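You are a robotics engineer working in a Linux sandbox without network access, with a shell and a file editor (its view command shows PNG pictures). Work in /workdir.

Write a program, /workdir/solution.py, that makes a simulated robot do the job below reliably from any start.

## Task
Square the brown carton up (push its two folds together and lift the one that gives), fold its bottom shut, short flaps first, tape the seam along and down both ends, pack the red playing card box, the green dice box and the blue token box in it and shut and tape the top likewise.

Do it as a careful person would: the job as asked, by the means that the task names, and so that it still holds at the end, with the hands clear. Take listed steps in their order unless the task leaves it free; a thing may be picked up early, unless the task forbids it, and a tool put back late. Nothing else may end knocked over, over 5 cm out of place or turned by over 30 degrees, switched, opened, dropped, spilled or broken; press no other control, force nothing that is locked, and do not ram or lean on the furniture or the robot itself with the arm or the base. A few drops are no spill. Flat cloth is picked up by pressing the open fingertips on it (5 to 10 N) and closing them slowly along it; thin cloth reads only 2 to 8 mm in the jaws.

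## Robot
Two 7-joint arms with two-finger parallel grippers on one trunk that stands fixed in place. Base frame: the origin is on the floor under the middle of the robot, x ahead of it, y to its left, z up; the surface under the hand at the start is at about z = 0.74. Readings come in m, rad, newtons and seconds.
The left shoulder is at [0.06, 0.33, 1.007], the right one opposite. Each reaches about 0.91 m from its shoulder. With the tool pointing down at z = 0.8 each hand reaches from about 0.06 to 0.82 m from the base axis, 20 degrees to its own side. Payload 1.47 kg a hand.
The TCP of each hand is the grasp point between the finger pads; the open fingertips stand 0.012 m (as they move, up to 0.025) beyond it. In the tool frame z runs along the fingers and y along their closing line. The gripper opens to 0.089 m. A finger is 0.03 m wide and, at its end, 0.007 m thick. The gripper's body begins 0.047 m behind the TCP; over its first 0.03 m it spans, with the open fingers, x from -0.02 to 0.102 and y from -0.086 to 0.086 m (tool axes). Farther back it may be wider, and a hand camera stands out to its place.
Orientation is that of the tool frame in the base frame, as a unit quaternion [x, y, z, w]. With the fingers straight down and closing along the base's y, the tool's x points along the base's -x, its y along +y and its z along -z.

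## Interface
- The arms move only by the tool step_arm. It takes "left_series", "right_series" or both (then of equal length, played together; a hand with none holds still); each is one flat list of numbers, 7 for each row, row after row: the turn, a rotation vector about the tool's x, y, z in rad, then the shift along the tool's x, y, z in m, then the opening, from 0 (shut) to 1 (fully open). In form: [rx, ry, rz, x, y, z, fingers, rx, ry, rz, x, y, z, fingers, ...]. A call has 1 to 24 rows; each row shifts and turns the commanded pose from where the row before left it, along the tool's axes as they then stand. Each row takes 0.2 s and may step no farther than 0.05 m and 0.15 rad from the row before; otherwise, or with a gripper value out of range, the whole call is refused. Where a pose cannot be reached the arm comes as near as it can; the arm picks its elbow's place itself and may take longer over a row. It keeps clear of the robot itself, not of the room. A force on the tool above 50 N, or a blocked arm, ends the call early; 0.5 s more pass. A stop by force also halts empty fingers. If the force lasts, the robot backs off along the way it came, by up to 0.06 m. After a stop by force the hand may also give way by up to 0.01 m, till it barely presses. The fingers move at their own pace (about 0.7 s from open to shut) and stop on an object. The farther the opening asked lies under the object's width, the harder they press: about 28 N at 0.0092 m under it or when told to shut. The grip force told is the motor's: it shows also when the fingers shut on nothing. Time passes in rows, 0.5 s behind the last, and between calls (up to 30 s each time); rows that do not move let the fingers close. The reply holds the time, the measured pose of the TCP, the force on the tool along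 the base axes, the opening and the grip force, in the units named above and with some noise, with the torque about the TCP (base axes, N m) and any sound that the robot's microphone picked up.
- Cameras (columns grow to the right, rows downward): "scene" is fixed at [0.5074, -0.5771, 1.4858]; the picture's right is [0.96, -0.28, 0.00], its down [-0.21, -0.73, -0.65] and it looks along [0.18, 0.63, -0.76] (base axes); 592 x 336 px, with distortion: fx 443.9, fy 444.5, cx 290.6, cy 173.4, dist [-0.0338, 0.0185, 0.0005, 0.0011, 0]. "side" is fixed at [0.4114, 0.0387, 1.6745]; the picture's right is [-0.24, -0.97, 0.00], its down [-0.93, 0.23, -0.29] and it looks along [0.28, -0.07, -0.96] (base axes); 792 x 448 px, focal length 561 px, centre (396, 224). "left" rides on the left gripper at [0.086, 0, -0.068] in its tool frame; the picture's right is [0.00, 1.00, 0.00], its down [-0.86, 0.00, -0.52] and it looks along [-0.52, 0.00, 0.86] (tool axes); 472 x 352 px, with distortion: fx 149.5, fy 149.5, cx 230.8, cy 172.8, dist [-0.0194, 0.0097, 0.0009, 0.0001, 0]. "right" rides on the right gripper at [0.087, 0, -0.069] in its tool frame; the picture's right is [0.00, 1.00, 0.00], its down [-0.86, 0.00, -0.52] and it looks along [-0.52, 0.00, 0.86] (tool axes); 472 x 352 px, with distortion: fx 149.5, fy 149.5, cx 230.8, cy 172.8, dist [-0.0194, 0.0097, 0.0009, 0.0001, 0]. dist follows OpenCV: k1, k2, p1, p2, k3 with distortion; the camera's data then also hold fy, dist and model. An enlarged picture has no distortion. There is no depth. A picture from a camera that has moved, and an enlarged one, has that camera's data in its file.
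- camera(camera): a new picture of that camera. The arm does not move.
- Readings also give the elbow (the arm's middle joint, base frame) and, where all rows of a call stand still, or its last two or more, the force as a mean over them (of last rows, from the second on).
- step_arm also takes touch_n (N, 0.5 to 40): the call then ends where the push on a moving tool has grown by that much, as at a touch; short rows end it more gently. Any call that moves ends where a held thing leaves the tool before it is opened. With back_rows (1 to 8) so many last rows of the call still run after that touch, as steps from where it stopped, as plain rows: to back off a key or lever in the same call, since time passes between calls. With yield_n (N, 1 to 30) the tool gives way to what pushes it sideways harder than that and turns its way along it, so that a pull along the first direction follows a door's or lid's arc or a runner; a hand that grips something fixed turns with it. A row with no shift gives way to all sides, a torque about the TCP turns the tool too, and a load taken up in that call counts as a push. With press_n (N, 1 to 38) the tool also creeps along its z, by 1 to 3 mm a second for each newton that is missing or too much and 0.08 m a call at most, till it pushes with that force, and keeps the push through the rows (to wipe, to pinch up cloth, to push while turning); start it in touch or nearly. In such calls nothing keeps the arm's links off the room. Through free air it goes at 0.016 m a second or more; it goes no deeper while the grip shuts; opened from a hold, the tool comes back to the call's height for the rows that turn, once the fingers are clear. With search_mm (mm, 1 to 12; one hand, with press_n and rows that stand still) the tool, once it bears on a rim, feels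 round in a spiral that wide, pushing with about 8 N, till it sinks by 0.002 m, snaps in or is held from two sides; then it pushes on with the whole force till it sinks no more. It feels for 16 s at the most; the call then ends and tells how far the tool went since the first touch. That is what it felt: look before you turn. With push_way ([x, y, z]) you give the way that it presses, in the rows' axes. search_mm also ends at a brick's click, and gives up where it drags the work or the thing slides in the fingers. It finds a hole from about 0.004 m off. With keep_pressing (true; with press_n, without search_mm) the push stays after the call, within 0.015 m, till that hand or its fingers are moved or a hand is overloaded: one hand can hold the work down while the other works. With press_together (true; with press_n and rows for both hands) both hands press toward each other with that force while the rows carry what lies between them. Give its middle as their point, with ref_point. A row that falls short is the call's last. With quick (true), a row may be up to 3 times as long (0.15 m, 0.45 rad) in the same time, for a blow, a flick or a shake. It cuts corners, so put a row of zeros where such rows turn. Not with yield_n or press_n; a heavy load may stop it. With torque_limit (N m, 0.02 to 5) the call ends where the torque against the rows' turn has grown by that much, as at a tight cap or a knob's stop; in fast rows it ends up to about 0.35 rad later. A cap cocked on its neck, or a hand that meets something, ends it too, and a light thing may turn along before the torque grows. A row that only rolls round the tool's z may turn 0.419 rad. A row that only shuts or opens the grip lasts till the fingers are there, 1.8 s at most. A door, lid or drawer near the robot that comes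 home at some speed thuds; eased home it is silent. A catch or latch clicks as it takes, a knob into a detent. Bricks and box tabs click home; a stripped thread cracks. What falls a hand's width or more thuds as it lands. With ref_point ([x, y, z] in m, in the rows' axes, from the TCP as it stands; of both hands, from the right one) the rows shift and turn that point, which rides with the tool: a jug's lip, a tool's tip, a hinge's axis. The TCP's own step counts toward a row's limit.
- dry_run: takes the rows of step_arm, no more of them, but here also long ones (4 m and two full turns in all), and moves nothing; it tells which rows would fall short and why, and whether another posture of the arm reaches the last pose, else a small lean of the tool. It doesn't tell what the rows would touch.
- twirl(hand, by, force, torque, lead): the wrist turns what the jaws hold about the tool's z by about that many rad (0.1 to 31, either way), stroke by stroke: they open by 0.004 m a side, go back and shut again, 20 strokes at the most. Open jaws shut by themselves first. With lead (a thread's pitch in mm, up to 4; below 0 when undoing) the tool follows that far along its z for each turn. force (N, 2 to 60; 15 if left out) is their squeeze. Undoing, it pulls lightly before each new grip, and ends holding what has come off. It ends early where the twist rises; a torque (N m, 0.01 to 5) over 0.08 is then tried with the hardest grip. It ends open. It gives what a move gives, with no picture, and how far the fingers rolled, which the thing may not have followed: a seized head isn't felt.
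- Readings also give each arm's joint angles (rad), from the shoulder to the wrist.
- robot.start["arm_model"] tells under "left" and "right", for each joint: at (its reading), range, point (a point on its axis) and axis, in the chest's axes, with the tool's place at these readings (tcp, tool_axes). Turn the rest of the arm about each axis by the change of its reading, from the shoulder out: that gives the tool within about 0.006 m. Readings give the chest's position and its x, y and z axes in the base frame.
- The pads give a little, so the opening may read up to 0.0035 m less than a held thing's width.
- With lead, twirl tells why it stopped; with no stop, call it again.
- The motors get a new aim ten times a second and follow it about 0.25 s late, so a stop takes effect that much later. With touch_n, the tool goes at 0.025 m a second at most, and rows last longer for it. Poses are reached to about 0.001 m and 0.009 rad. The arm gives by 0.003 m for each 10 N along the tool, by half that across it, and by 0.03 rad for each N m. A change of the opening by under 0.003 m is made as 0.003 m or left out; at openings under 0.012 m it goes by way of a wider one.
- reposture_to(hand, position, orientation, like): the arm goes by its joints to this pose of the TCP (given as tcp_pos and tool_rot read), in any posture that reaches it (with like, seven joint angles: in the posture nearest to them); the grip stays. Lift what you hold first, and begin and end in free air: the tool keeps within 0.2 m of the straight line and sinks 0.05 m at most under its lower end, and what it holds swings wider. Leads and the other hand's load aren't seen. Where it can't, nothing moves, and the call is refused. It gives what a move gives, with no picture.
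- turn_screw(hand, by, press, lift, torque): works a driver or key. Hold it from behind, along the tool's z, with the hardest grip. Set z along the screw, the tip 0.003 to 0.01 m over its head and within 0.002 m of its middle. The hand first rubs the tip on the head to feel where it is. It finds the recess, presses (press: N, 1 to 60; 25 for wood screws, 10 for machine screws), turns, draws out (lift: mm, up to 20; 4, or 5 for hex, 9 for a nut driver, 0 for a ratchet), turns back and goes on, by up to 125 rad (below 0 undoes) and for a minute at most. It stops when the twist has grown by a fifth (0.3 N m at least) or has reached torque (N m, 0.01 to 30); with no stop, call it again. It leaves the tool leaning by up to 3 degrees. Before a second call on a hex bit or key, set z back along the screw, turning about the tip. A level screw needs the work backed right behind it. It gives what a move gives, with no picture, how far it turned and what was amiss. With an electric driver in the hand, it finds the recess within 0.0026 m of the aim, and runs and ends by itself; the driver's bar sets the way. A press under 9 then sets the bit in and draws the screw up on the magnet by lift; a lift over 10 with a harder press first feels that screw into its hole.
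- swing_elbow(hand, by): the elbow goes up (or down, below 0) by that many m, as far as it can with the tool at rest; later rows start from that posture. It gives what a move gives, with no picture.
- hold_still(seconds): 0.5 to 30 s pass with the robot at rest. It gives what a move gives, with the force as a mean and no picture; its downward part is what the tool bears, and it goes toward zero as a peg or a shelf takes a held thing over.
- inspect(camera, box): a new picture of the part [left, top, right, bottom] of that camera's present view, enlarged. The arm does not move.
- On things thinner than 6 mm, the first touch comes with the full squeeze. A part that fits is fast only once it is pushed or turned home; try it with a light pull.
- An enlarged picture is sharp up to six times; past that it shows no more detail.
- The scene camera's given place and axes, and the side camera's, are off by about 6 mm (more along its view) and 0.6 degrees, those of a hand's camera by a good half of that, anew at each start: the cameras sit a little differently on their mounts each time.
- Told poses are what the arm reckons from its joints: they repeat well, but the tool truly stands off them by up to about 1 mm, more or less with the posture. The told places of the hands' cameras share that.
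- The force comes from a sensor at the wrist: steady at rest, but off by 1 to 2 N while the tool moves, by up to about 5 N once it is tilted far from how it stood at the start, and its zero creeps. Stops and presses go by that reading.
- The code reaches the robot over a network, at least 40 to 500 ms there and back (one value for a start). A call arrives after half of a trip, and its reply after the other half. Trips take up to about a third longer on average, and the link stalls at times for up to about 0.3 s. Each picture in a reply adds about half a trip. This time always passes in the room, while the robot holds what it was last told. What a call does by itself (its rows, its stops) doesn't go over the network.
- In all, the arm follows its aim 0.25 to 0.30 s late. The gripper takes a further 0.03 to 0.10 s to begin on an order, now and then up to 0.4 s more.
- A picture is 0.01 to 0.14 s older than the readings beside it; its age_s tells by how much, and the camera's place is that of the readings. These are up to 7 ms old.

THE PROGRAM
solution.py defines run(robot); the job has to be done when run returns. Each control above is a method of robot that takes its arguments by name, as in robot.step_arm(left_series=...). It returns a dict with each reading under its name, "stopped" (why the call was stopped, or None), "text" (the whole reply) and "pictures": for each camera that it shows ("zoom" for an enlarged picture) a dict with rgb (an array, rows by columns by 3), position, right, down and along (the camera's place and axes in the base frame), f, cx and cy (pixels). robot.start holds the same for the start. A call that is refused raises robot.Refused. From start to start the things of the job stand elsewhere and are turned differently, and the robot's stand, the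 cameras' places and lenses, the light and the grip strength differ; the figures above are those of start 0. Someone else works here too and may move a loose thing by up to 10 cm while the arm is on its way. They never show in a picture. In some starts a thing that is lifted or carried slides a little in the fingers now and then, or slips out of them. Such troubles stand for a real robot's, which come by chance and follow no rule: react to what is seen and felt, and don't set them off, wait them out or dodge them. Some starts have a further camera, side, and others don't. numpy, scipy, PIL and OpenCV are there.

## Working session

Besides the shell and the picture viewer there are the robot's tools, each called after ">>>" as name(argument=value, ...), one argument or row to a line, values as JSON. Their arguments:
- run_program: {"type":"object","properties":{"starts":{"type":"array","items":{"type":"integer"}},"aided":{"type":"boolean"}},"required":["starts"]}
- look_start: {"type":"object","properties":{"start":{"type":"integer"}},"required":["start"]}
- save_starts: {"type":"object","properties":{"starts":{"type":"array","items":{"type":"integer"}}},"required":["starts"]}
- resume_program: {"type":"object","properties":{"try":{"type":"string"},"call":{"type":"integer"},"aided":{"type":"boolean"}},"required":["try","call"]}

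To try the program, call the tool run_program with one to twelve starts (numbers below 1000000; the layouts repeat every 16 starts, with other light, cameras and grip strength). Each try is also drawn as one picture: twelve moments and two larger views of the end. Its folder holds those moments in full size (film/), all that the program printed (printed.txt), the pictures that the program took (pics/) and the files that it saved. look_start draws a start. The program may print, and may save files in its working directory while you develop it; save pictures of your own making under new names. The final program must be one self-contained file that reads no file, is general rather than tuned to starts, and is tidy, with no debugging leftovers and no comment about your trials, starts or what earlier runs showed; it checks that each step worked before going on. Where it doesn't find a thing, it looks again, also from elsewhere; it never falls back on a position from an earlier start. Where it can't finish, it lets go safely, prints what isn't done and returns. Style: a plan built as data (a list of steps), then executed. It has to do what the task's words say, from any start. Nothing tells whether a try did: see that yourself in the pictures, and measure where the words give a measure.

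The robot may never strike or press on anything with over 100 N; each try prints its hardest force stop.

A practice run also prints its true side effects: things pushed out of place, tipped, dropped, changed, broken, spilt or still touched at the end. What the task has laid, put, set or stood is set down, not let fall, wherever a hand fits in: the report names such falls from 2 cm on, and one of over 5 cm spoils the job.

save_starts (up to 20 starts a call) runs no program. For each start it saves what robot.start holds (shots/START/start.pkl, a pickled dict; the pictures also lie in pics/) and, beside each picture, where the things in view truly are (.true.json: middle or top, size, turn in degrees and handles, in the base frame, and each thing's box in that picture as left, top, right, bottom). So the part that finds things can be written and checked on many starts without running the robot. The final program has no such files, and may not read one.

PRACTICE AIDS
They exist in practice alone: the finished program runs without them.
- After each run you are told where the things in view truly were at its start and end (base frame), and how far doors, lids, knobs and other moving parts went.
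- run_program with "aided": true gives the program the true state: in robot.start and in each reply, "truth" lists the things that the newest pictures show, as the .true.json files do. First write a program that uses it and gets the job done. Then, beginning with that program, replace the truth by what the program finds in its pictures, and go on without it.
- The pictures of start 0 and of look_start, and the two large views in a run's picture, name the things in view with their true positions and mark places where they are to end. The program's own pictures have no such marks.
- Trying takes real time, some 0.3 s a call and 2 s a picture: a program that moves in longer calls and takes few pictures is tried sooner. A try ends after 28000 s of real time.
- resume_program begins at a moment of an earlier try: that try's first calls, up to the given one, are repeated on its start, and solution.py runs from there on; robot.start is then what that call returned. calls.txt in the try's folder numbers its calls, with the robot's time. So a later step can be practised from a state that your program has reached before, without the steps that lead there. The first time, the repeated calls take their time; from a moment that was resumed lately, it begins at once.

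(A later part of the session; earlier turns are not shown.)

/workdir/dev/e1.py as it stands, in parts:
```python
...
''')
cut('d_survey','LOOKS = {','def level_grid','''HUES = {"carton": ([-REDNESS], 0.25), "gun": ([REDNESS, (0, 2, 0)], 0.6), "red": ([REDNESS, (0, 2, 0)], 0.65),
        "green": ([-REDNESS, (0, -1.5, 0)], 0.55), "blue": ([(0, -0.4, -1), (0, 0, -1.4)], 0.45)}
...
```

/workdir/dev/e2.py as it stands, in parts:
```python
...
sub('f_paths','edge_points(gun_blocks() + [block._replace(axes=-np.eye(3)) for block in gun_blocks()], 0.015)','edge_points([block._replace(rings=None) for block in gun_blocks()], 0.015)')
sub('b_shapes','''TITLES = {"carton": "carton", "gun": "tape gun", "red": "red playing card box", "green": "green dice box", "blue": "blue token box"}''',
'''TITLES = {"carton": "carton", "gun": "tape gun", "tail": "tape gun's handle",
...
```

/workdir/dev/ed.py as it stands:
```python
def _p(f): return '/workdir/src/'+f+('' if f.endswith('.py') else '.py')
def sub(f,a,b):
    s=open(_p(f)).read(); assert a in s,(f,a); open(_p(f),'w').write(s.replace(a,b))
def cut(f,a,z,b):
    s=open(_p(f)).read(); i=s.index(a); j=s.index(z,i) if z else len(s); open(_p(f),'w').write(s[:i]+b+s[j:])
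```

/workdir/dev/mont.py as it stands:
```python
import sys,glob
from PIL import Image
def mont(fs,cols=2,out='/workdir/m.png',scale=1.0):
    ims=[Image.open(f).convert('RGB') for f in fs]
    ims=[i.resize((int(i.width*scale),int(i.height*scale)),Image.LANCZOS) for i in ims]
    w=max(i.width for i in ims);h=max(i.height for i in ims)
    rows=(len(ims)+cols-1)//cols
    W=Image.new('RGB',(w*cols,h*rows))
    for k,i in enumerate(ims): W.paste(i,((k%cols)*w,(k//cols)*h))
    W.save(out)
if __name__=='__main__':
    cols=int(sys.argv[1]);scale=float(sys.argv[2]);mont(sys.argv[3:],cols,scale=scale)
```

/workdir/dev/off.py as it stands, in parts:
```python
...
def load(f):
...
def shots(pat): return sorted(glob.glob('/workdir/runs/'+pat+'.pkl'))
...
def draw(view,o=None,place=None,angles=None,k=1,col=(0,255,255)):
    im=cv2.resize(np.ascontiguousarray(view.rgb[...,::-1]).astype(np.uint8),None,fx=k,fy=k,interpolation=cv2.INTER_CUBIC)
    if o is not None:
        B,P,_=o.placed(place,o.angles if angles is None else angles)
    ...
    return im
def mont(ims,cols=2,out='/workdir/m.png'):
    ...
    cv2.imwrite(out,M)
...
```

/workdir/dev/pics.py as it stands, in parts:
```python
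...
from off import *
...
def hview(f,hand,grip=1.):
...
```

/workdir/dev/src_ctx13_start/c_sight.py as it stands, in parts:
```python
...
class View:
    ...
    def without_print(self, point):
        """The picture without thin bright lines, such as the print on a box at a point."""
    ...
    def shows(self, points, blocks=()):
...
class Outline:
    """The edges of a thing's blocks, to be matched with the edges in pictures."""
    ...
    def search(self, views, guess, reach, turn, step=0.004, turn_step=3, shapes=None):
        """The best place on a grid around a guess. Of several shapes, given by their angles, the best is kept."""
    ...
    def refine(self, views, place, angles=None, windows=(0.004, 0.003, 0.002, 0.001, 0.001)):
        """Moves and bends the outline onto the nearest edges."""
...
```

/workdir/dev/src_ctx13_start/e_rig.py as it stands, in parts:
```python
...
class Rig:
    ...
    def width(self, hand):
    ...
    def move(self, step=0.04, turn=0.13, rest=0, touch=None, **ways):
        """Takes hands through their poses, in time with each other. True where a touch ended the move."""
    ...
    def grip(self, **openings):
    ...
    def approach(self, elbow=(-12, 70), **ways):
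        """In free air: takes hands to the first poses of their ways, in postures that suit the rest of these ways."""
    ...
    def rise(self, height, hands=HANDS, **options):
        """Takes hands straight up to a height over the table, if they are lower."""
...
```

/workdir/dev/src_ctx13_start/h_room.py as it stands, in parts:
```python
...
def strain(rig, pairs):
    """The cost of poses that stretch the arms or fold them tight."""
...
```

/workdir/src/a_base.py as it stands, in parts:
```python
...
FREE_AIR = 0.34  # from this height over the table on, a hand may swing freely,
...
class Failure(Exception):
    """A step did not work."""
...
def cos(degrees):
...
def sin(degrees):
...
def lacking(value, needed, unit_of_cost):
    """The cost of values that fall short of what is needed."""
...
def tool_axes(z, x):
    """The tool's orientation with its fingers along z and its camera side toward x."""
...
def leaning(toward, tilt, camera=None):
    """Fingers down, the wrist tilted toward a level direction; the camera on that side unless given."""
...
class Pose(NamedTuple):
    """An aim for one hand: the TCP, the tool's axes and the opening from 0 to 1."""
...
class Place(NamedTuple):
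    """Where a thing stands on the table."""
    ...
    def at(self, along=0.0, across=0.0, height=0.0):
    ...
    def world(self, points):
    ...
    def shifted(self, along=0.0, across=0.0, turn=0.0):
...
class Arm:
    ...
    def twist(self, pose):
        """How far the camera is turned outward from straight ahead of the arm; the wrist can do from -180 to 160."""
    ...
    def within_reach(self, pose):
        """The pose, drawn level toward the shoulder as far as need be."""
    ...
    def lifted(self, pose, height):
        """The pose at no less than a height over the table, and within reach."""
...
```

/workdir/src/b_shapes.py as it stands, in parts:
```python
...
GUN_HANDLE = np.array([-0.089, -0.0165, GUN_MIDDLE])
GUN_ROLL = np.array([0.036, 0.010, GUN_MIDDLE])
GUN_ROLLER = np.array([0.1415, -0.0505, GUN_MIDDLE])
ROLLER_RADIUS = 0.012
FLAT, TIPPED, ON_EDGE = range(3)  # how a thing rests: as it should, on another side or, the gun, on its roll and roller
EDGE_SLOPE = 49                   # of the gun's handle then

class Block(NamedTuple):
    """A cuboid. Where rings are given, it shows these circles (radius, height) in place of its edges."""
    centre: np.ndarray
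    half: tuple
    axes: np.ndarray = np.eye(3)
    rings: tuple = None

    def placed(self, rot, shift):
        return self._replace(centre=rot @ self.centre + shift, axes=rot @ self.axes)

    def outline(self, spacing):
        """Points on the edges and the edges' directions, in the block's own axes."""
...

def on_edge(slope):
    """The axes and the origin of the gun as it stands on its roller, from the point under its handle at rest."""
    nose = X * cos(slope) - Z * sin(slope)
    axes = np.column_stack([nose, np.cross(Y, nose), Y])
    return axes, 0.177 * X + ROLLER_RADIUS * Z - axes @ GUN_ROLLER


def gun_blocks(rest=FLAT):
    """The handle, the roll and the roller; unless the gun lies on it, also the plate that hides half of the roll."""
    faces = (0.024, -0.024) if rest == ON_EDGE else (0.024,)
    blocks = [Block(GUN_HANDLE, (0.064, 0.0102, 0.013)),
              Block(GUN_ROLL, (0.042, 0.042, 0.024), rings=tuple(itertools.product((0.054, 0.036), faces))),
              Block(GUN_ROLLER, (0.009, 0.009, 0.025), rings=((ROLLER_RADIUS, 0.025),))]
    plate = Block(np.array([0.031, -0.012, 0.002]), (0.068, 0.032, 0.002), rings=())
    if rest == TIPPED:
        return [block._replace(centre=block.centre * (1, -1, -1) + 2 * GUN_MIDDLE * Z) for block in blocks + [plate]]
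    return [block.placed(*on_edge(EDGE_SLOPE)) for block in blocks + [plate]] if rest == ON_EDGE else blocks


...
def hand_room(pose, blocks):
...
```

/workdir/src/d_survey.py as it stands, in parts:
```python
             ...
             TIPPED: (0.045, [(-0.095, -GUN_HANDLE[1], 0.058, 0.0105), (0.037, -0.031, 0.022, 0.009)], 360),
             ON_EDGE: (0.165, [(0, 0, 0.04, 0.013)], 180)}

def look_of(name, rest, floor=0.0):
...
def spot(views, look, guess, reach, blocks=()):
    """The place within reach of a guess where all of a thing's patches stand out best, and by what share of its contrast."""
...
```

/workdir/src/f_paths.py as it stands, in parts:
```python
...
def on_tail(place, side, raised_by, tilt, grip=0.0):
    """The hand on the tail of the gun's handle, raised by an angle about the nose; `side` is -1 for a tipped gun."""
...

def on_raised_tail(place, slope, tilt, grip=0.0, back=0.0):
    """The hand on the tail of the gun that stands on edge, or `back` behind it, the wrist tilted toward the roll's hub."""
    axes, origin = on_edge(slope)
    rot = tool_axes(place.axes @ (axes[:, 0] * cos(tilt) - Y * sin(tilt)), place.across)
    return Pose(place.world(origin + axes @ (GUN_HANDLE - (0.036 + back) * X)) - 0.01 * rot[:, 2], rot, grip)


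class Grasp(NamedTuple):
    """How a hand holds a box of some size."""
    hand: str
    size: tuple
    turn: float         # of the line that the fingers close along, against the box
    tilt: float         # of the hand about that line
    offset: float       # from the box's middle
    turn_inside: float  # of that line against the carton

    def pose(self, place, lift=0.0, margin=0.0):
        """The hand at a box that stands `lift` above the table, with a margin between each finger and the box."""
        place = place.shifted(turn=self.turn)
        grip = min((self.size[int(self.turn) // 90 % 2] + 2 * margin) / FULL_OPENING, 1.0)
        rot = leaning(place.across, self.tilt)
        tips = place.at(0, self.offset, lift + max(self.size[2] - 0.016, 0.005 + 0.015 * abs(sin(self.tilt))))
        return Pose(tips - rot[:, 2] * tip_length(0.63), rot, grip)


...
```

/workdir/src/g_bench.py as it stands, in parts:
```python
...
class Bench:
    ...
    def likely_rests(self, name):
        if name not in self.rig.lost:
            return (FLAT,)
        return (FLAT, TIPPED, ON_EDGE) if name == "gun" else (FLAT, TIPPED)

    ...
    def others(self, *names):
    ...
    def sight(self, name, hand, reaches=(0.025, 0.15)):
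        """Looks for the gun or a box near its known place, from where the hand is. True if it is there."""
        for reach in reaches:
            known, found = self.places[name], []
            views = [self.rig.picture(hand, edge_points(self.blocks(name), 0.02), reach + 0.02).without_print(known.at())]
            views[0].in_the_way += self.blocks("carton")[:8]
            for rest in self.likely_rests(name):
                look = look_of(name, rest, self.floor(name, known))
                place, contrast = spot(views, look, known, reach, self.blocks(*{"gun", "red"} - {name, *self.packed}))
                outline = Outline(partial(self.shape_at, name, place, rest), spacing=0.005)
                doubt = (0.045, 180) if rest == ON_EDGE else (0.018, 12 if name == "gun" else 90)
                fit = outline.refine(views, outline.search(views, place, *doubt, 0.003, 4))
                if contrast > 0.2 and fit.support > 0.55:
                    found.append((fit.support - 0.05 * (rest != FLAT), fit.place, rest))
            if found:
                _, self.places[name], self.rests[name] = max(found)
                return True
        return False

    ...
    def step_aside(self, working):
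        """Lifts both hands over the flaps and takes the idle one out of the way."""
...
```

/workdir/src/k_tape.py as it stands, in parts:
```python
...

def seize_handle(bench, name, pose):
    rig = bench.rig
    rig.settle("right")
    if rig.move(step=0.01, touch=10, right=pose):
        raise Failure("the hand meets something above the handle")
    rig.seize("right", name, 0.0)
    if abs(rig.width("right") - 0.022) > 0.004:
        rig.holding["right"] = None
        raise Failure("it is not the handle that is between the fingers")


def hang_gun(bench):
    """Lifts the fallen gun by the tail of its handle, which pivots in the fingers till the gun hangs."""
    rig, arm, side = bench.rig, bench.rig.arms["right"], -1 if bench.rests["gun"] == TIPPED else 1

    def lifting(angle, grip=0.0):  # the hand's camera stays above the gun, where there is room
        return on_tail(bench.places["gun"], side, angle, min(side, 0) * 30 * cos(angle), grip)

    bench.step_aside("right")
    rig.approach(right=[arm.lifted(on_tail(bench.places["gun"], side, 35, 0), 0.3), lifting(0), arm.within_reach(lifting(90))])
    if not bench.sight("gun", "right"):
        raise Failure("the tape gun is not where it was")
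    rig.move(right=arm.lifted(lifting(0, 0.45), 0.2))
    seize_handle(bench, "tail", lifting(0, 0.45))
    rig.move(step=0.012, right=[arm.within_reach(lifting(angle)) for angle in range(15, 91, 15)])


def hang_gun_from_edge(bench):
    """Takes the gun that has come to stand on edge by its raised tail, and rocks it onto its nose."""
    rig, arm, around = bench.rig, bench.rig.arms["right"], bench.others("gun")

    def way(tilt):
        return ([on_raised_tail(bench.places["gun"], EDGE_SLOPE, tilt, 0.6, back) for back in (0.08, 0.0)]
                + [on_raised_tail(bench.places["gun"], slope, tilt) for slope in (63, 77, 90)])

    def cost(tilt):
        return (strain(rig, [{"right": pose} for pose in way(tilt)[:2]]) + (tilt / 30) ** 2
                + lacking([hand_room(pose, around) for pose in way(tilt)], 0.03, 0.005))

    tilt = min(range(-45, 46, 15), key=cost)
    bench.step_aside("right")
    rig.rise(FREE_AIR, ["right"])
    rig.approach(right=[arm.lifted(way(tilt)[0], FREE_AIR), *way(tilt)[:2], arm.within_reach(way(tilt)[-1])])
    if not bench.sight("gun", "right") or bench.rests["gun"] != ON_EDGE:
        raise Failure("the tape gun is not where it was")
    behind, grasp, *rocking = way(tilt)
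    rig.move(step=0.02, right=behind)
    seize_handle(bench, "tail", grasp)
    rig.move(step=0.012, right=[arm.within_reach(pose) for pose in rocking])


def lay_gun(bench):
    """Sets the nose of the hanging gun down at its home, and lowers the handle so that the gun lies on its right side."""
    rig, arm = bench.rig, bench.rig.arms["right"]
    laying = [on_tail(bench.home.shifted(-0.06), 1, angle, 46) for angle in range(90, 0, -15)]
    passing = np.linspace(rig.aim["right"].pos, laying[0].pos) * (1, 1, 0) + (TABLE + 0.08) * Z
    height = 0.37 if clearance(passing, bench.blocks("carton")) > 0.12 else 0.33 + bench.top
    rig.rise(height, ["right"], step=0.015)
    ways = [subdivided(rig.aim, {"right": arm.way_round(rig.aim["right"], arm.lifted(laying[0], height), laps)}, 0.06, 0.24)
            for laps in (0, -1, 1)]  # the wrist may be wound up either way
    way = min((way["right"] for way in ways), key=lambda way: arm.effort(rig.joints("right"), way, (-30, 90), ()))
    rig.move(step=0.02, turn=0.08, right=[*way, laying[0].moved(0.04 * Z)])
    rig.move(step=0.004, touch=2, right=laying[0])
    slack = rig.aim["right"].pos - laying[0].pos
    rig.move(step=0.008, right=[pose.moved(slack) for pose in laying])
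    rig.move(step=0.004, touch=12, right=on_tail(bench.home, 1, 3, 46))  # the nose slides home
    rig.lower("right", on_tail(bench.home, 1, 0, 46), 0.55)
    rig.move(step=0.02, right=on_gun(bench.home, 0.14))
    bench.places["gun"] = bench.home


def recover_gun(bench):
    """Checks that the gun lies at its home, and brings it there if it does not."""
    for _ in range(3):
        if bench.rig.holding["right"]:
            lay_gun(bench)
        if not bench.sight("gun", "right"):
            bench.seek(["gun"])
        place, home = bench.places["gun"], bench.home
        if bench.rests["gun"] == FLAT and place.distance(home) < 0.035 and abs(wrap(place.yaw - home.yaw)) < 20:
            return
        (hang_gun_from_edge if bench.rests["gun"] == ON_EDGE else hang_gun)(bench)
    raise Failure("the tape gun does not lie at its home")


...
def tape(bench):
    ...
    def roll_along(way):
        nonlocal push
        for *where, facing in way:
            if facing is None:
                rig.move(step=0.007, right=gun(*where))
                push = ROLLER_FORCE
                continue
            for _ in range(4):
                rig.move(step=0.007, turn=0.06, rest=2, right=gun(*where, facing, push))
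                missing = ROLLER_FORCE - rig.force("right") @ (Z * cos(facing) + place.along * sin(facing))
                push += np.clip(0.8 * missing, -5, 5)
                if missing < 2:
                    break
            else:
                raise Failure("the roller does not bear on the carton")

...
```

```bash
cd /workdir/runs/082_start90; cut -c1-200 log.txt | head -30; ls pics | grep png | tail -45 | head -14 | tr '\n' ' '; python /workdir/dev/mont.py 3 0.95 $(ls pics/*zoom.png | tail -42 | head -5) film/11*
```

```text
105 resumed 8.st [ 2.276   0.4147 -0.1039  1.08    0.5016 -0.4836  1.0981]
120 ===== 8 take the tape gun
122 SIGHT gun False rest0 [ 0.589 -0.605 15.   ] err 96.0 -107.0 -60.0
123 t238 take_gun>recover_gun>seek L F[ 0.2 -0.1  0.5] w88.8/0 e0.8 sw1 q[-0.   1.4  2. ] R F[-0.1 -0.1  4.2] w88.8/0 e0.5 sw-15 q[ 0.1  1.8 -0.3] TEXT heard: thud
124 t241 take_gun>recover_gun>seek L F[ 0.5 -0.3  0.2] w88.8/0 e0.5 sw2 q[-0.   1.5  2.2] R F[-0.2 -0.1  4.2] w88.8/0 e0.7 sw3 q[-0.   1.5  1.1] 
127 SIGHT gun True rest2 [  0.354  -0.583 170.617] err -71.9 -61.3 118.6
128 t254 take_gun>recover_gun>hang_gun_from_edge L F[ 0.4 -0.3  0.5] w88.8/0 e0.9 sw3 q[-0.   1.4  1.5] 
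129 t256 take_gun>recover_gun>hang_gun_from_edge R F[-0.3  0.1  4.2] w88.8/0 e68.1 sw-12 q[-0.1  2.2  1.1] 
130 t258 take_gun>recover_gun>hang_gun_from_edge R F[-0.5  0.4  4. ] w52.8/0 e0.3 sw-12 q[-0.1  2.2  1.1] 
132 SIGHT gun False rest2 [  0.354  -0.583 170.617] err -71.9 -61.3 118.6
132 TROUBLE Failure('the tape gun is not where it was') hang_gun_from_edge:1779<recover_gun:1816<take_gun:1825
133 t264 let_go>let_go>back_off L F[ 0.4 -0.4  0.6] w88.8/0 e1.0 sw3 q[-0.   1.4  1.5] R F[-0.3 -0.1  4.4] w52.8/0 e0.8 sw-13 q[-0.1  2.3  1. ] 
134 t269 restore>roll>view_carton L F[0.  0.  0.4] w88.8/0 e1.7 sw2 q[0.1 1.  1.4] R F[-0.8 -0.2  3.9] w88.8/0 e0.8 sw2 q[0.2 1.4 1.1] 
136 FIT on flaps n2 at [  0.467  -0.273 -84.075] sup 0.55 {} ERR 0.2 -3.1 -0.4 z -0.2 | walls 91 flaps [42, 87, 42, 87] 0.4s
138 FIT on flaps n2 at [  0.467  -0.273 -83.876] sup 0.63 {} ERR -0.2 -3.1 -0.2 z -0.2 | walls 91 flaps [42, 87, 42, 87] 1.4s
140 FIT on flaps n2 at [  0.467  -0.273 -84.043] sup 0.55 {} ERR 0.2 -3.6 -0.3 z -0.2 | walls 91 flaps [42, 87, 42, 87] 0.4s
141 t276 restore>roll>approach L F[-0.2  0.5 -0.4] w0.0/23 e1.2 sw-0 q[0.8 0.7 0.8] R F[-0.7 -0.2  4. ] w30.7/0 e0.5 sw5 q[0.9 1.4 0.1] 
142 t277 restore>roll L F[ 0.3  0.6 -0.4] w0.0/23 e0.6 sw3 q[1.  0.5 0.6] R F[-0.7 -0.1  4.1] w30.7/0 e0.5 sw-0 q[ 1.1  1.3 -0.2] 
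144 FIT on flaps n2 at [  0.467  -0.276 -83.73 ] sup 0.68 {} ERR 0.2 -6.1 -0.0 z -0.2 | walls 91 flaps [42, 87, 42, 87] 0.4s
145 t280 restore>roll L F[-0.3  0.3 -0.2] w0.0/22 e0.4 sw7 q[1.1 0.4 0.4] R F[-1.  -0.2  4.3] w30.7/0 e0.2 sw-3 q[ 1.2  1.2 -0.3] 
146 t282 restore>roll>bear L F[-1.3  5.5  1.4] w0.0/23 e4.2 sw8 q[1.1 0.3 0.5] R F[ 0.7 -5.6 -0.5] w30.7/0 e3.8 sw-2 q[ 1.3  1.1 -0.3] 
147 t283 restore>roll>bear L F[-1.5  7.   1.6] w0.0/23 e4.8 sw8 q[1.1 0.3 0.5] R F[ 1.2 -6.8 -0.5] w30.7/0 e4.9 sw-2 q[ 1.3  1.1 -0.3] 
148 t286 restore>roll L F[-0.6  6.9 -0.7] w0.0/23 e4.7 sw6 q[1.1 0.4 0.4] R F[ 0.8 -7.1 -0.3] w30.7/1 e5.5 sw-0 q[ 1.3  1.  -0.3] 
149 t287 restore>roll>set_down L F[-1.1  7.5  1.6] w0.0/22 e4.4 sw6 q[1.1 0.4 0.4] R F[ 2.5 -7.2  1.5] w30.7/1 e5.7 sw-1 q[ 1.3  1.  -0.3] 
150 t288 restore>roll>set_down L F[ 0.2  0.2 -0.1] w0.0/23 e1.2 sw6 q[1.2 0.4 0.4] R F[ 0.1  0.  -0.3] w39.9/0 e0.7 sw-1 q[ 1.3  1.1 -0.3] 
151 t291 restore>roll>set_down L F[-0.2  0.1 -0.2] w0.0/22 e1.8 sw0 q[1.  0.6 0.6] R F[-0.1  0.5 -0.5] w30.7/0 e0.6 sw-12 q[0.6 1.8 1. ] 
152 t292 restore>roll>view_carton L F[ 0.2  0.1 -0.8] w0.0/22 e1.4 sw-0 q[0.9 0.7 0.7] R F[-0.3  0.3 -0.4] w30.7/0 e0.5 sw-12 q[0.6 1.9 1. ] 
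153 t294 restore>roll>view_carton L F[ 0.5 -0.1  0.3] w88.8/0 e1.9 sw0 q[0.2 1.  1.3] R F[ 0.3  0.6 -0.1] w88.8/0 e1.5 sw2 q[0.2 1.4 1.2] 
155 FIT on flaps n2 at [  0.476  -0.232 -82.309] sup 0.56 {0: 91} ERR -0.8 -2.7 -0.5 z -0.2 | walls 90 flaps [41, 87, 42, 86] 1.9s
155 FIT on flaps n2 at [  0.476  -0.232 -82.309] sup 0.56 {0: 91} ERR -0.8 -2.7 -0.5 z -0.2 | walls 90 flaps [41, 87, 42, 86] 1.9s
174_zoom.png 175_zoom.png 186_zoom.png 187_zoom.png 188_zoom.png 189_zoom.png 190_zoom.png 192_zoom.png 193_zoom.png 194_zoom.png 197_zoom.png 198_zoom.png 199_zoom.png 201_zoom.png 
```

View /workdir/m.png

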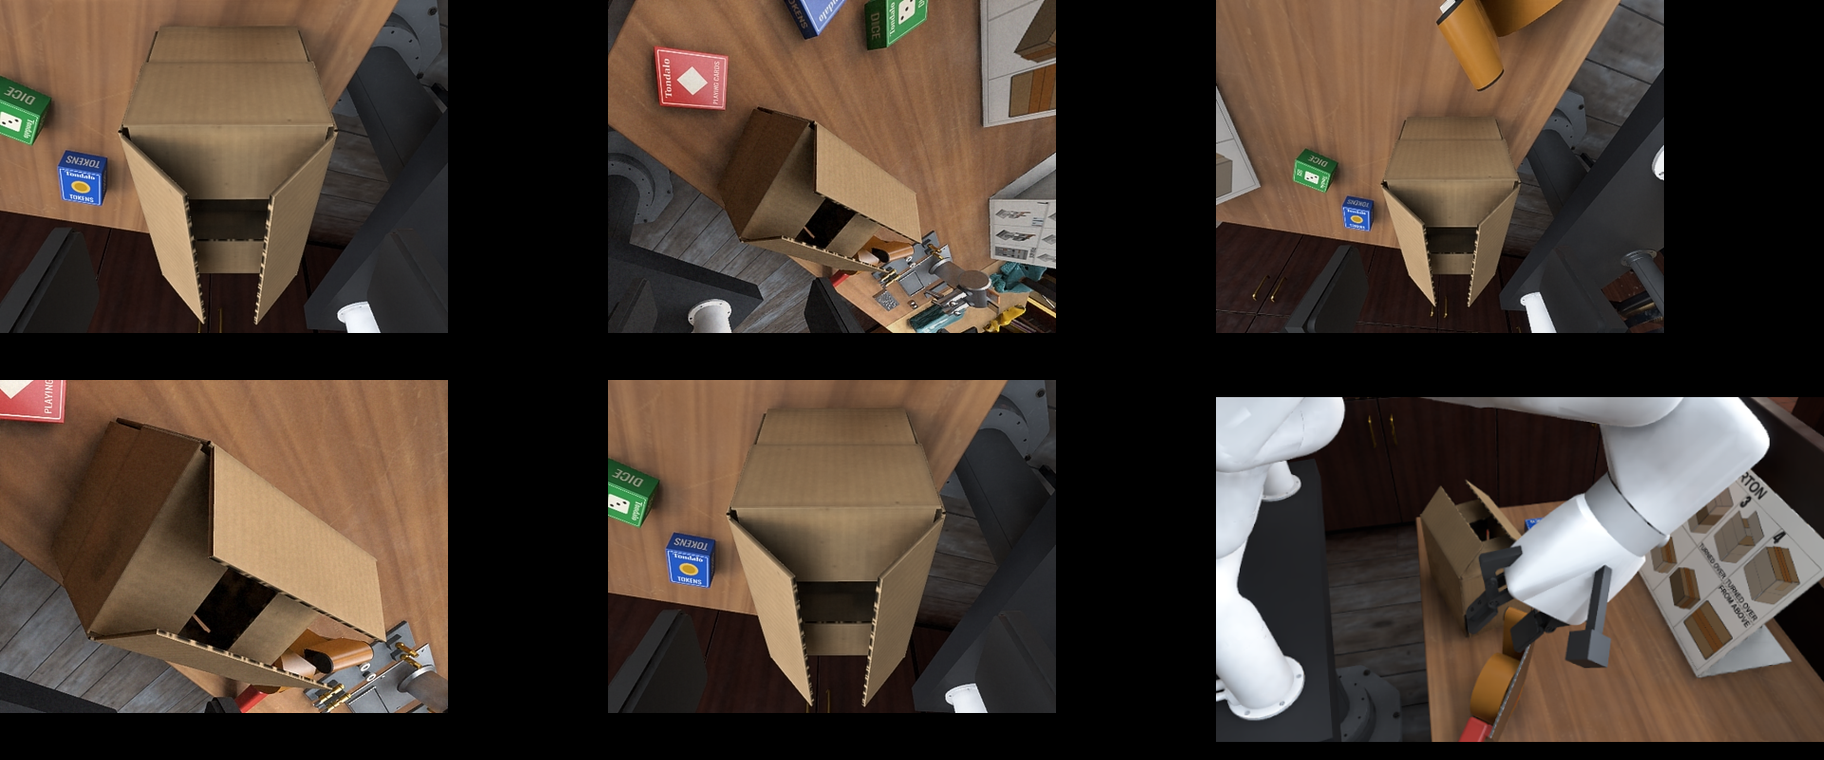

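```bash
cd /workdir/runs/082_start90; ls pics | grep png | head -16 | tr '\n' ' '; sed -n 116,132p calls.txt | tr '\n' ';'; python /workdir/dev/mont.py 3 0.95 $(ls pics/*zoom.png | head -6); cd ../../dev; python - <<'E'
from off import *
for f in shots('082_*/shot_*gun')[:5]:
    T=load(f)['T'].get('red tape gun'); print(f[-17:],T and {k:T[k] for k in T if k not in('name','box')})
E
```

```text
149_zoom.png 150_zoom.png 154_zoom.png 155_zoom.png 156_zoom.png 161_zoom.png 162_zoom.png 166_zoom.png 167_zoom.png 168_zoom.png 169_zoom.png 170_zoom.png 171_zoom.png 174_zoom.png 175_zoom.png 186_zoom.png 116 216.6 s step_arm;117 219.2 s step_arm;118 224.8 s step_arm;119 225.6 s step_arm;120 227.6 s step_arm;121 227.7 s inspect;122 230.2 s inspect;123 238.3 s step_arm;124 241.1 s step_arm;125 241.2 s inspect;126 241.2 s inspect;127 248.3 s inspect;128 254.1 s step_arm;129 255.9 s reposture_to;130 257.5 s step_arm;131 257.5 s inspect;132 260.1 s inspect;shot_0122_gun.pkl {'centre': [0.493, -0.498, 1.043], 'size': [0.307, 0.125, 0.058], 'yaw': 75.0, 'tilt': 90, 'foot_top_z': [0.889, 1.198], 'handles': [[0.504, -0.485, 1.137]]}
shot_0127_gun.pkl {'centre': [0.426, -0.522, 0.789], 'size': [0.307, 0.125, 0.058], 'yaw': 52.0, 'tilt': 90, 'foot_top_z': [0.676, 0.903], 'handles': [[0.368, -0.595, 0.772]]}
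shot_0132_gun.pkl {'centre': [0.426, -0.522, 0.789], 'size': [0.307, 0.125, 0.058], 'yaw': 52.0, 'tilt': 90, 'foot_top_z': [0.676, 0.903], 'handles': [[0.368, -0.595, 0.772]]}
shot_0161_gun.pkl {'centre': [0.41, -0.522, 0.789], 'size': [0.307, 0.125, 0.058], 'yaw': 44.0, 'tilt': 90, 'foot_top_z': [0.676, 0.903], 'handles': [[0.343, -0.588, 0.772]]}
shot_0166_gun.pkl {'centre': [0.41, -0.522, 0.789], 'size': [0.307, 0.125, 0.058], 'yaw': 44.0, 'tilt': 90, 'foot_top_z': [0.676, 0.903], 'handles': [[0.343, -0.588, 0.772]]}
```

View /workdir/m.png

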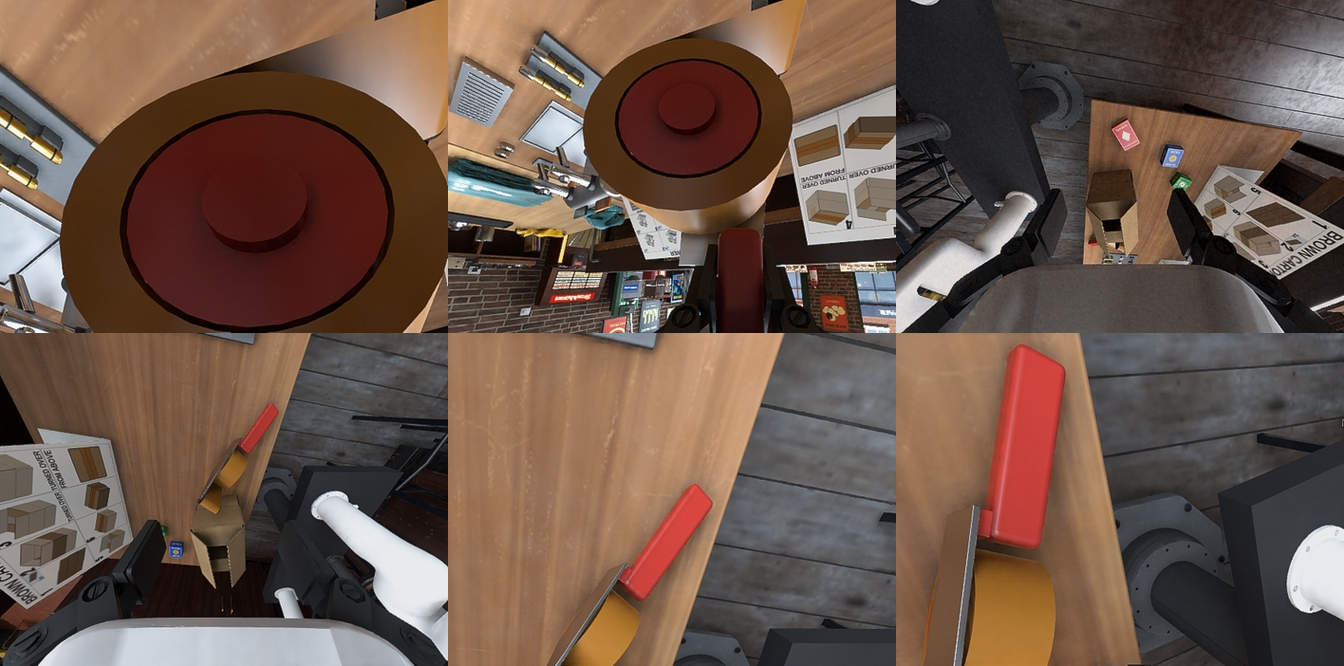

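```bash
cd /workdir/dev
python - <<'E'
from ed import *
cut('b_shapes','FLAT, TIPPED, ON_EDGE','\n\nclass Block','''
# How a thing rests: as it should, on another side or, if it is the gun, on the rim of its roll and one of its ends.
FLAT, TIPPED, NOSE_DOWN, TAIL_DOWN = range(4)
EDGE_SLOPES = {NOSE_DOWN: 49, TAIL_DOWN: -22}
''')
cut('b_shapes','def on_edge','def gun_blocks','''def on_edge(slope):
    """The axes and the origin of the gun as it stands on its roll or roller, the middle of its handle over the origin."""
    nose = X * cos(slope) - Z * sin(slope)
    axes = np.column_stack([nose, np.cross(Y, nose), Y])
    height = max(0.054 - axes[2] @ GUN_ROLL, ROLLER_RADIUS - axes[2] @ GUN_ROLLER)
    return axes, np.r_[-axes[:2] @ GUN_HANDLE, height]


''')
sub('b_shapes','(0.024, -0.024) if rest == ON_EDGE else','(0.024, -0.024) if rest in EDGE_SLOPES else')
sub('b_shapes','on_edge(EDGE_SLOPE)) for block in blocks + [plate]] if rest == ON_EDGE else','on_edge(EDGE_SLOPES[rest])) for block in blocks + [plate]] if rest in EDGE_SLOPES else')
sub('d_survey','''             ON_EDGE: (0.165, [(0, 0, 0.04, 0.013)], 180)}''','''             NOSE_DOWN: (0.165, [(0, 0, 0.04, 0.013)], 180),
             TAIL_DOWN: (0.035, [(0, 0, 0.06, 0.016)], 180)}''')
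sub('g_bench','(FLAT, TIPPED, ON_EDGE) if','(FLAT, TIPPED, *EDGE_SLOPES) if')
sub('g_bench','''                doubt = (0.045, 180) if rest == ON_EDGE else (0.018, 12 if name == "gun" else 90)
                fit = outline.refine(views, outline.search(views, place, *doubt, 0.003, 4))
                if contrast > 0.2 and fit.support > 0.55:
''','''                *doubt, needed = (0.045, 180, 0.66) if rest in EDGE_SLOPES else (0.018, 12 if name == "gun" else 90, 0.55)
                fit = outline.refine(views, outline.search(views, place, *doubt, 0.003, 4))
                if contrast > 0.2 and fit.support > needed:
''')
cut('f_paths','def on_raised_tail','class Grasp','''def on_edge_tail(place, slope, rot, grip=0.0, back=0.0):
    """The hand on the tail of the gun that stands on edge, or a little way `back` from it."""
    axes, origin = on_edge(slope)
    return Pose(place.world(origin + axes @ (GUN_HANDLE - (0.036 + back) * X)) - 0.01 * rot[:, 2], rot, grip)


''')
cut('k_tape','def hang_gun_from_edge','def lay_gun','''def rock_gun(bench):
    """Raises the tail of the gun that rests on edge, so that it rolls forward onto its nose."""
    rig, arm = bench.rig, bench.rig.arms["right"]

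    def rocking(side, share, grip=0.0):
        place = bench.places["gun"].shifted(0.12 * share ** 1.5)
        slope = np.interp(share, (0, 1), (EDGE_SLOPES[TAIL_DOWN], EDGE_SLOPES[NOSE_DOWN]))
        return on_edge_tail(place, slope, leaning(-place.along, 25 * share, side * place.along), grip)

    side = min((1, -1), key=lambda side: abs(arm.twist(rocking(side, 0))))
    come_to_fallen_gun(bench, [arm.lifted(rocking(side, 0), 0.3), rocking(side, 0), arm.within_reach(rocking(side, 1))])
    rig.move(right=arm.lifted(rocking(side, 0, 0.6), 0.15))
    seize_handle(bench, "tail", rocking(side, 0, 0.6), 0.031)
    rig.move(step=0.008, right=[arm.within_reach(rocking(side, share)) for share in np.linspace(0, 1, 8)])
    rig.holding["right"] = None
    rig.grip(right=0.6)
    rig.rise(FREE_AIR, ["right"], step=0.015)
    bench.places["gun"], bench.rests["gun"] = bench.places["gun"].shifted(0.12), NOSE_DOWN


def hang_gun_from_edge(bench):
    """Takes the gun that stands on its roll and roller by the raised tail, and sets it upright."""
    rig, arm, around = bench.rig, bench.rig.arms["right"], bench.others("gun")

    def way(tilt):
        place, start = bench.places["gun"], EDGE_SLOPES[NOSE_DOWN]

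        def pose(slope, *more):
            fingers = place.axes @ (on_edge(slope)[0][:, 0] * cos(tilt) - Y * sin(tilt))
            return on_edge_tail(place.shifted(0.001 * (slope - start)), slope, tool_axes(fingers, place.across), *more)
        return [pose(start, 0.6, 0.08), pose(start, 0.6), *(arm.within_reach(pose(slope)) for slope in (63, 77, 90))]

    def cost(tilt):
        return (strain(rig, [{"right": pose} for pose in way(tilt)[:2]]) + (tilt / 30) ** 2
                + lacking([hand_room(pose, around) for pose in way(tilt)], 0.03, 0.005))

    tilt = min(range(-45, 46, 15), key=cost)
    come_to_fallen_gun(bench, [arm.lifted(way(tilt)[0], FREE_AIR), *way(tilt)])
    behind, grasp, *rising = way(tilt)
    rig.move(step=0.02, right=behind)
    seize_handle(bench, "tail", grasp)
    rig.move(step=0.012, right=rising)


''')
sub('k_tape','''def seize_handle(bench, name, pose):''','''def seize_handle(bench, name, pose, width=0.022):''')
sub('k_tape','''abs(rig.width("right") - 0.022) > 0.004''','''abs(rig.width("right") - width) > 0.004''')
sub('k_tape','''def hang_gun(bench):''','''def come_to_fallen_gun(bench, way):
    """Takes the right hand to the start of a way above the gun, and has another look from there."""
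    rest = bench.rests["gun"]
    bench.step_aside("right")
    bench.rig.rise(0.3, ["right"])
    bench.rig.approach(right=way)
    if not bench.sight("gun", "right") or bench.rests["gun"] != rest:
        raise Failure("the tape gun is not where it was")


def hang_gun(bench):''')
sub('k_tape','''    bench.step_aside("right")
    rig.approach(right=[arm.lifted(on_tail(bench.places["gun"], side, 35, 0), 0.3), lifting(0), arm.within_reach(lifting(90))])
    if not bench.sight("gun", "right"):
        raise Failure("the tape gun is not where it was")
''','''    above = arm.lifted(on_tail(bench.places["gun"], side, 35, 0), 0.3)
    come_to_fallen_gun(bench, [above, lifting(0), arm.within_reach(lifting(90))])
''')
sub('k_tape','''        (hang_gun_from_edge if bench.rests["gun"] == ON_EDGE else hang_gun)(bench)
''','''        {TAIL_DOWN: rock_gun, NOSE_DOWN: hang_gun_from_edge}.get(bench.rests["gun"], hang_gun)(bench)
''')
sub('k_tape','''    for _ in range(3):
        if bench.rig.holding["right"]:''','''    for _ in range(4):
        if bench.rig.holding["right"]:''')
E
cat > t_edge.py <<'E'
from pics import *
def allfits(v,known,reach):
    w=v.without_print(known.at()); out=[]
    for rest in range(4):
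        p,c=spot([w],look_of('gun',rest),known,reach); o=Outline(partial(gun_blocks,rest),spacing=.005)
        f=o.refine([w],o.search([w],p,*((.045,180) if rest>1 else (.018,12)),.003,4)); B,P,_=o.placed(f.place,()); out.append((f,c,o,w.shows(P,B).sum()))
    return out
def say(tag,out): print(tag,' | '.join('c%.2f s%.2f n%d %.3f %.3f %.0f'%(c,f.support,n,*f.place) for f,c,o,n in out))
if __name__=='__main__':
    ims=[]
    V=[load(f)['views'][0] for f in shots('082_*/shot_*gun')[1:5]]+[hview('/workdir/runs/082_start90/pics/%d_zoom.png'%n,'right') for n in (155,161)]
    for v in V:
        out=allfits(v,Place(.38,-.57,0),.06); say('',out); ims.append(draw(v,out[3][2],out[3][0].place))
    mont(ims,3)
E
OMP_NUM_THREADS=1 python t_edge.py
```

```text
Traceback (most recent call last):
  File "/workdir/dev/t_edge.py", line 11, in <module>
    V=[load(f)['views'][0] for f in shots('082_*/shot_*gun')[1:5]]+[hview('/workdir/runs/082_start90/pics/%d_zoom.png'%n,'right') for n in (155,161)]
                                                                    ~~~~~^^^^^^^^^^^^^^^^^^^^^^^^^^^^^^^^^^^^^^^^^^^^^^^^^^^^^^^^
  File "/workdir/dev/pics.py", line 8, in hview
    s=pic(f[:-12]+'000_%s.png'%hand); M=np.diag([-1.,1,-1])@np.column_stack([s['right'],s['down'],s['along']]); j=pic(f)
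  File "/workdir/dev/pics.py", line 5, in pic
    j=json.load(open(f[:-4]+'.json')); j['rgb']=cv2.imread(f)[...,::-1].copy(); return j
                ~~~~^^^^^^^^^^^^^^^^
FileNotFoundError: [Errno 2] No such file or directory: '/workdir/runs/082_start90/pics/000_right.json'
```

View /workdir/m.png

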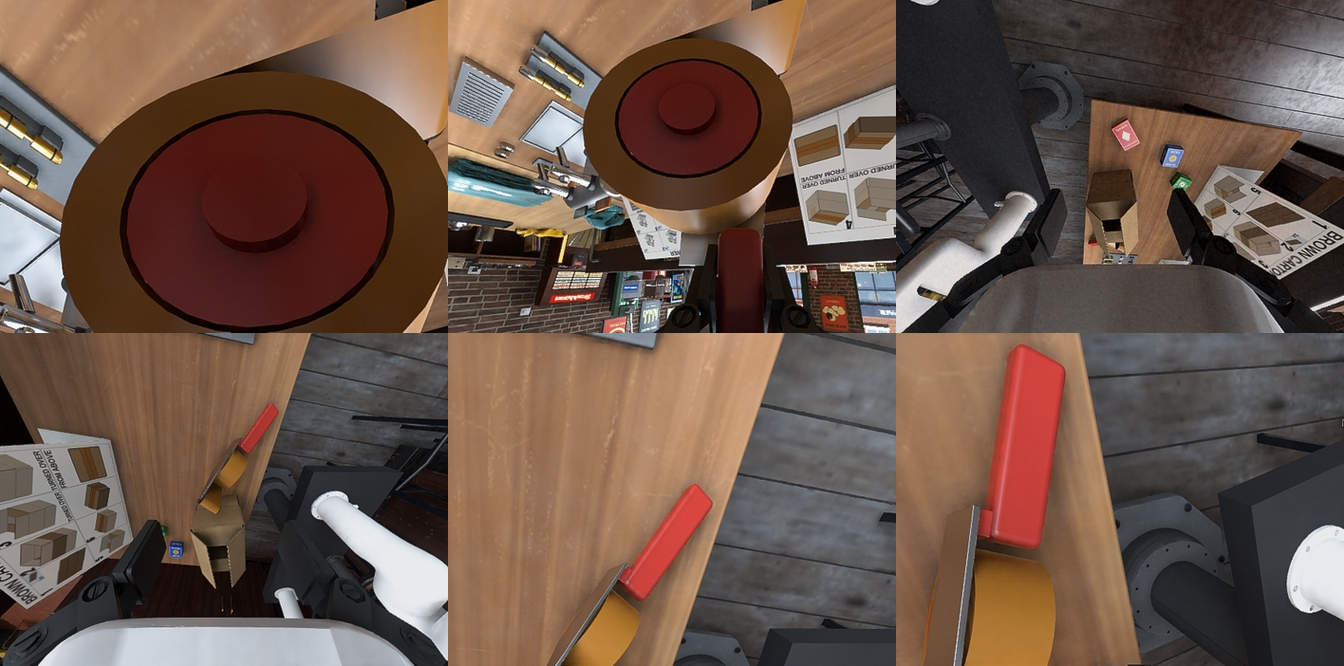

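```bash
cd /workdir/dev; sed -i "s|hview('/workdir/runs/082_start90/pics/%d_zoom.png'%n,'right') for n in (155,161)|View.of(pic('/workdir/runs/082_start90/pics/%d_zoom.png'%n)) for n in (155,)|; s|mont(ims,3)|mont([cv2.resize(i,None,fx=.7,fy=.7) for i in ims],3)|" t_edge.py; OMP_NUM_THREADS=1 python t_edge.py
```

```text
 c0.29 s0.21 n232 0.371 -0.573 59 | c0.19 s0.24 n128 0.358 -0.562 69 | c0.94 s0.27 n241 0.389 -0.565 228 | c0.93 s0.62 n257 0.382 -0.586 172
 c0.32 s0.31 n226 0.370 -0.573 55 | c0.22 s0.31 n139 0.375 -0.610 275 | c0.93 s0.46 n176 0.370 -0.620 84 | c0.90 s0.83 n191 0.369 -0.596 51
 c0.00 s0.40 n174 0.406 -0.494 351 | c0.01 s0.32 n141 0.340 -0.486 198 | c0.00 s0.49 n205 0.368 -0.461 179 | c0.00 s0.48 n152 0.406 -0.533 42
 c0.28 s0.22 n232 0.360 -0.564 40 | c0.18 s0.26 n131 0.363 -0.598 249 | c0.96 s0.59 n255 0.335 -0.580 171 | c0.95 s0.63 n261 0.382 -0.587 172
 c0.29 s0.38 n232 0.362 -0.592 48 | c0.19 s0.39 n144 0.355 -0.564 69 | c0.93 s0.47 n250 0.387 -0.566 230 | c0.89 s0.83 n187 0.366 -0.596 51
```

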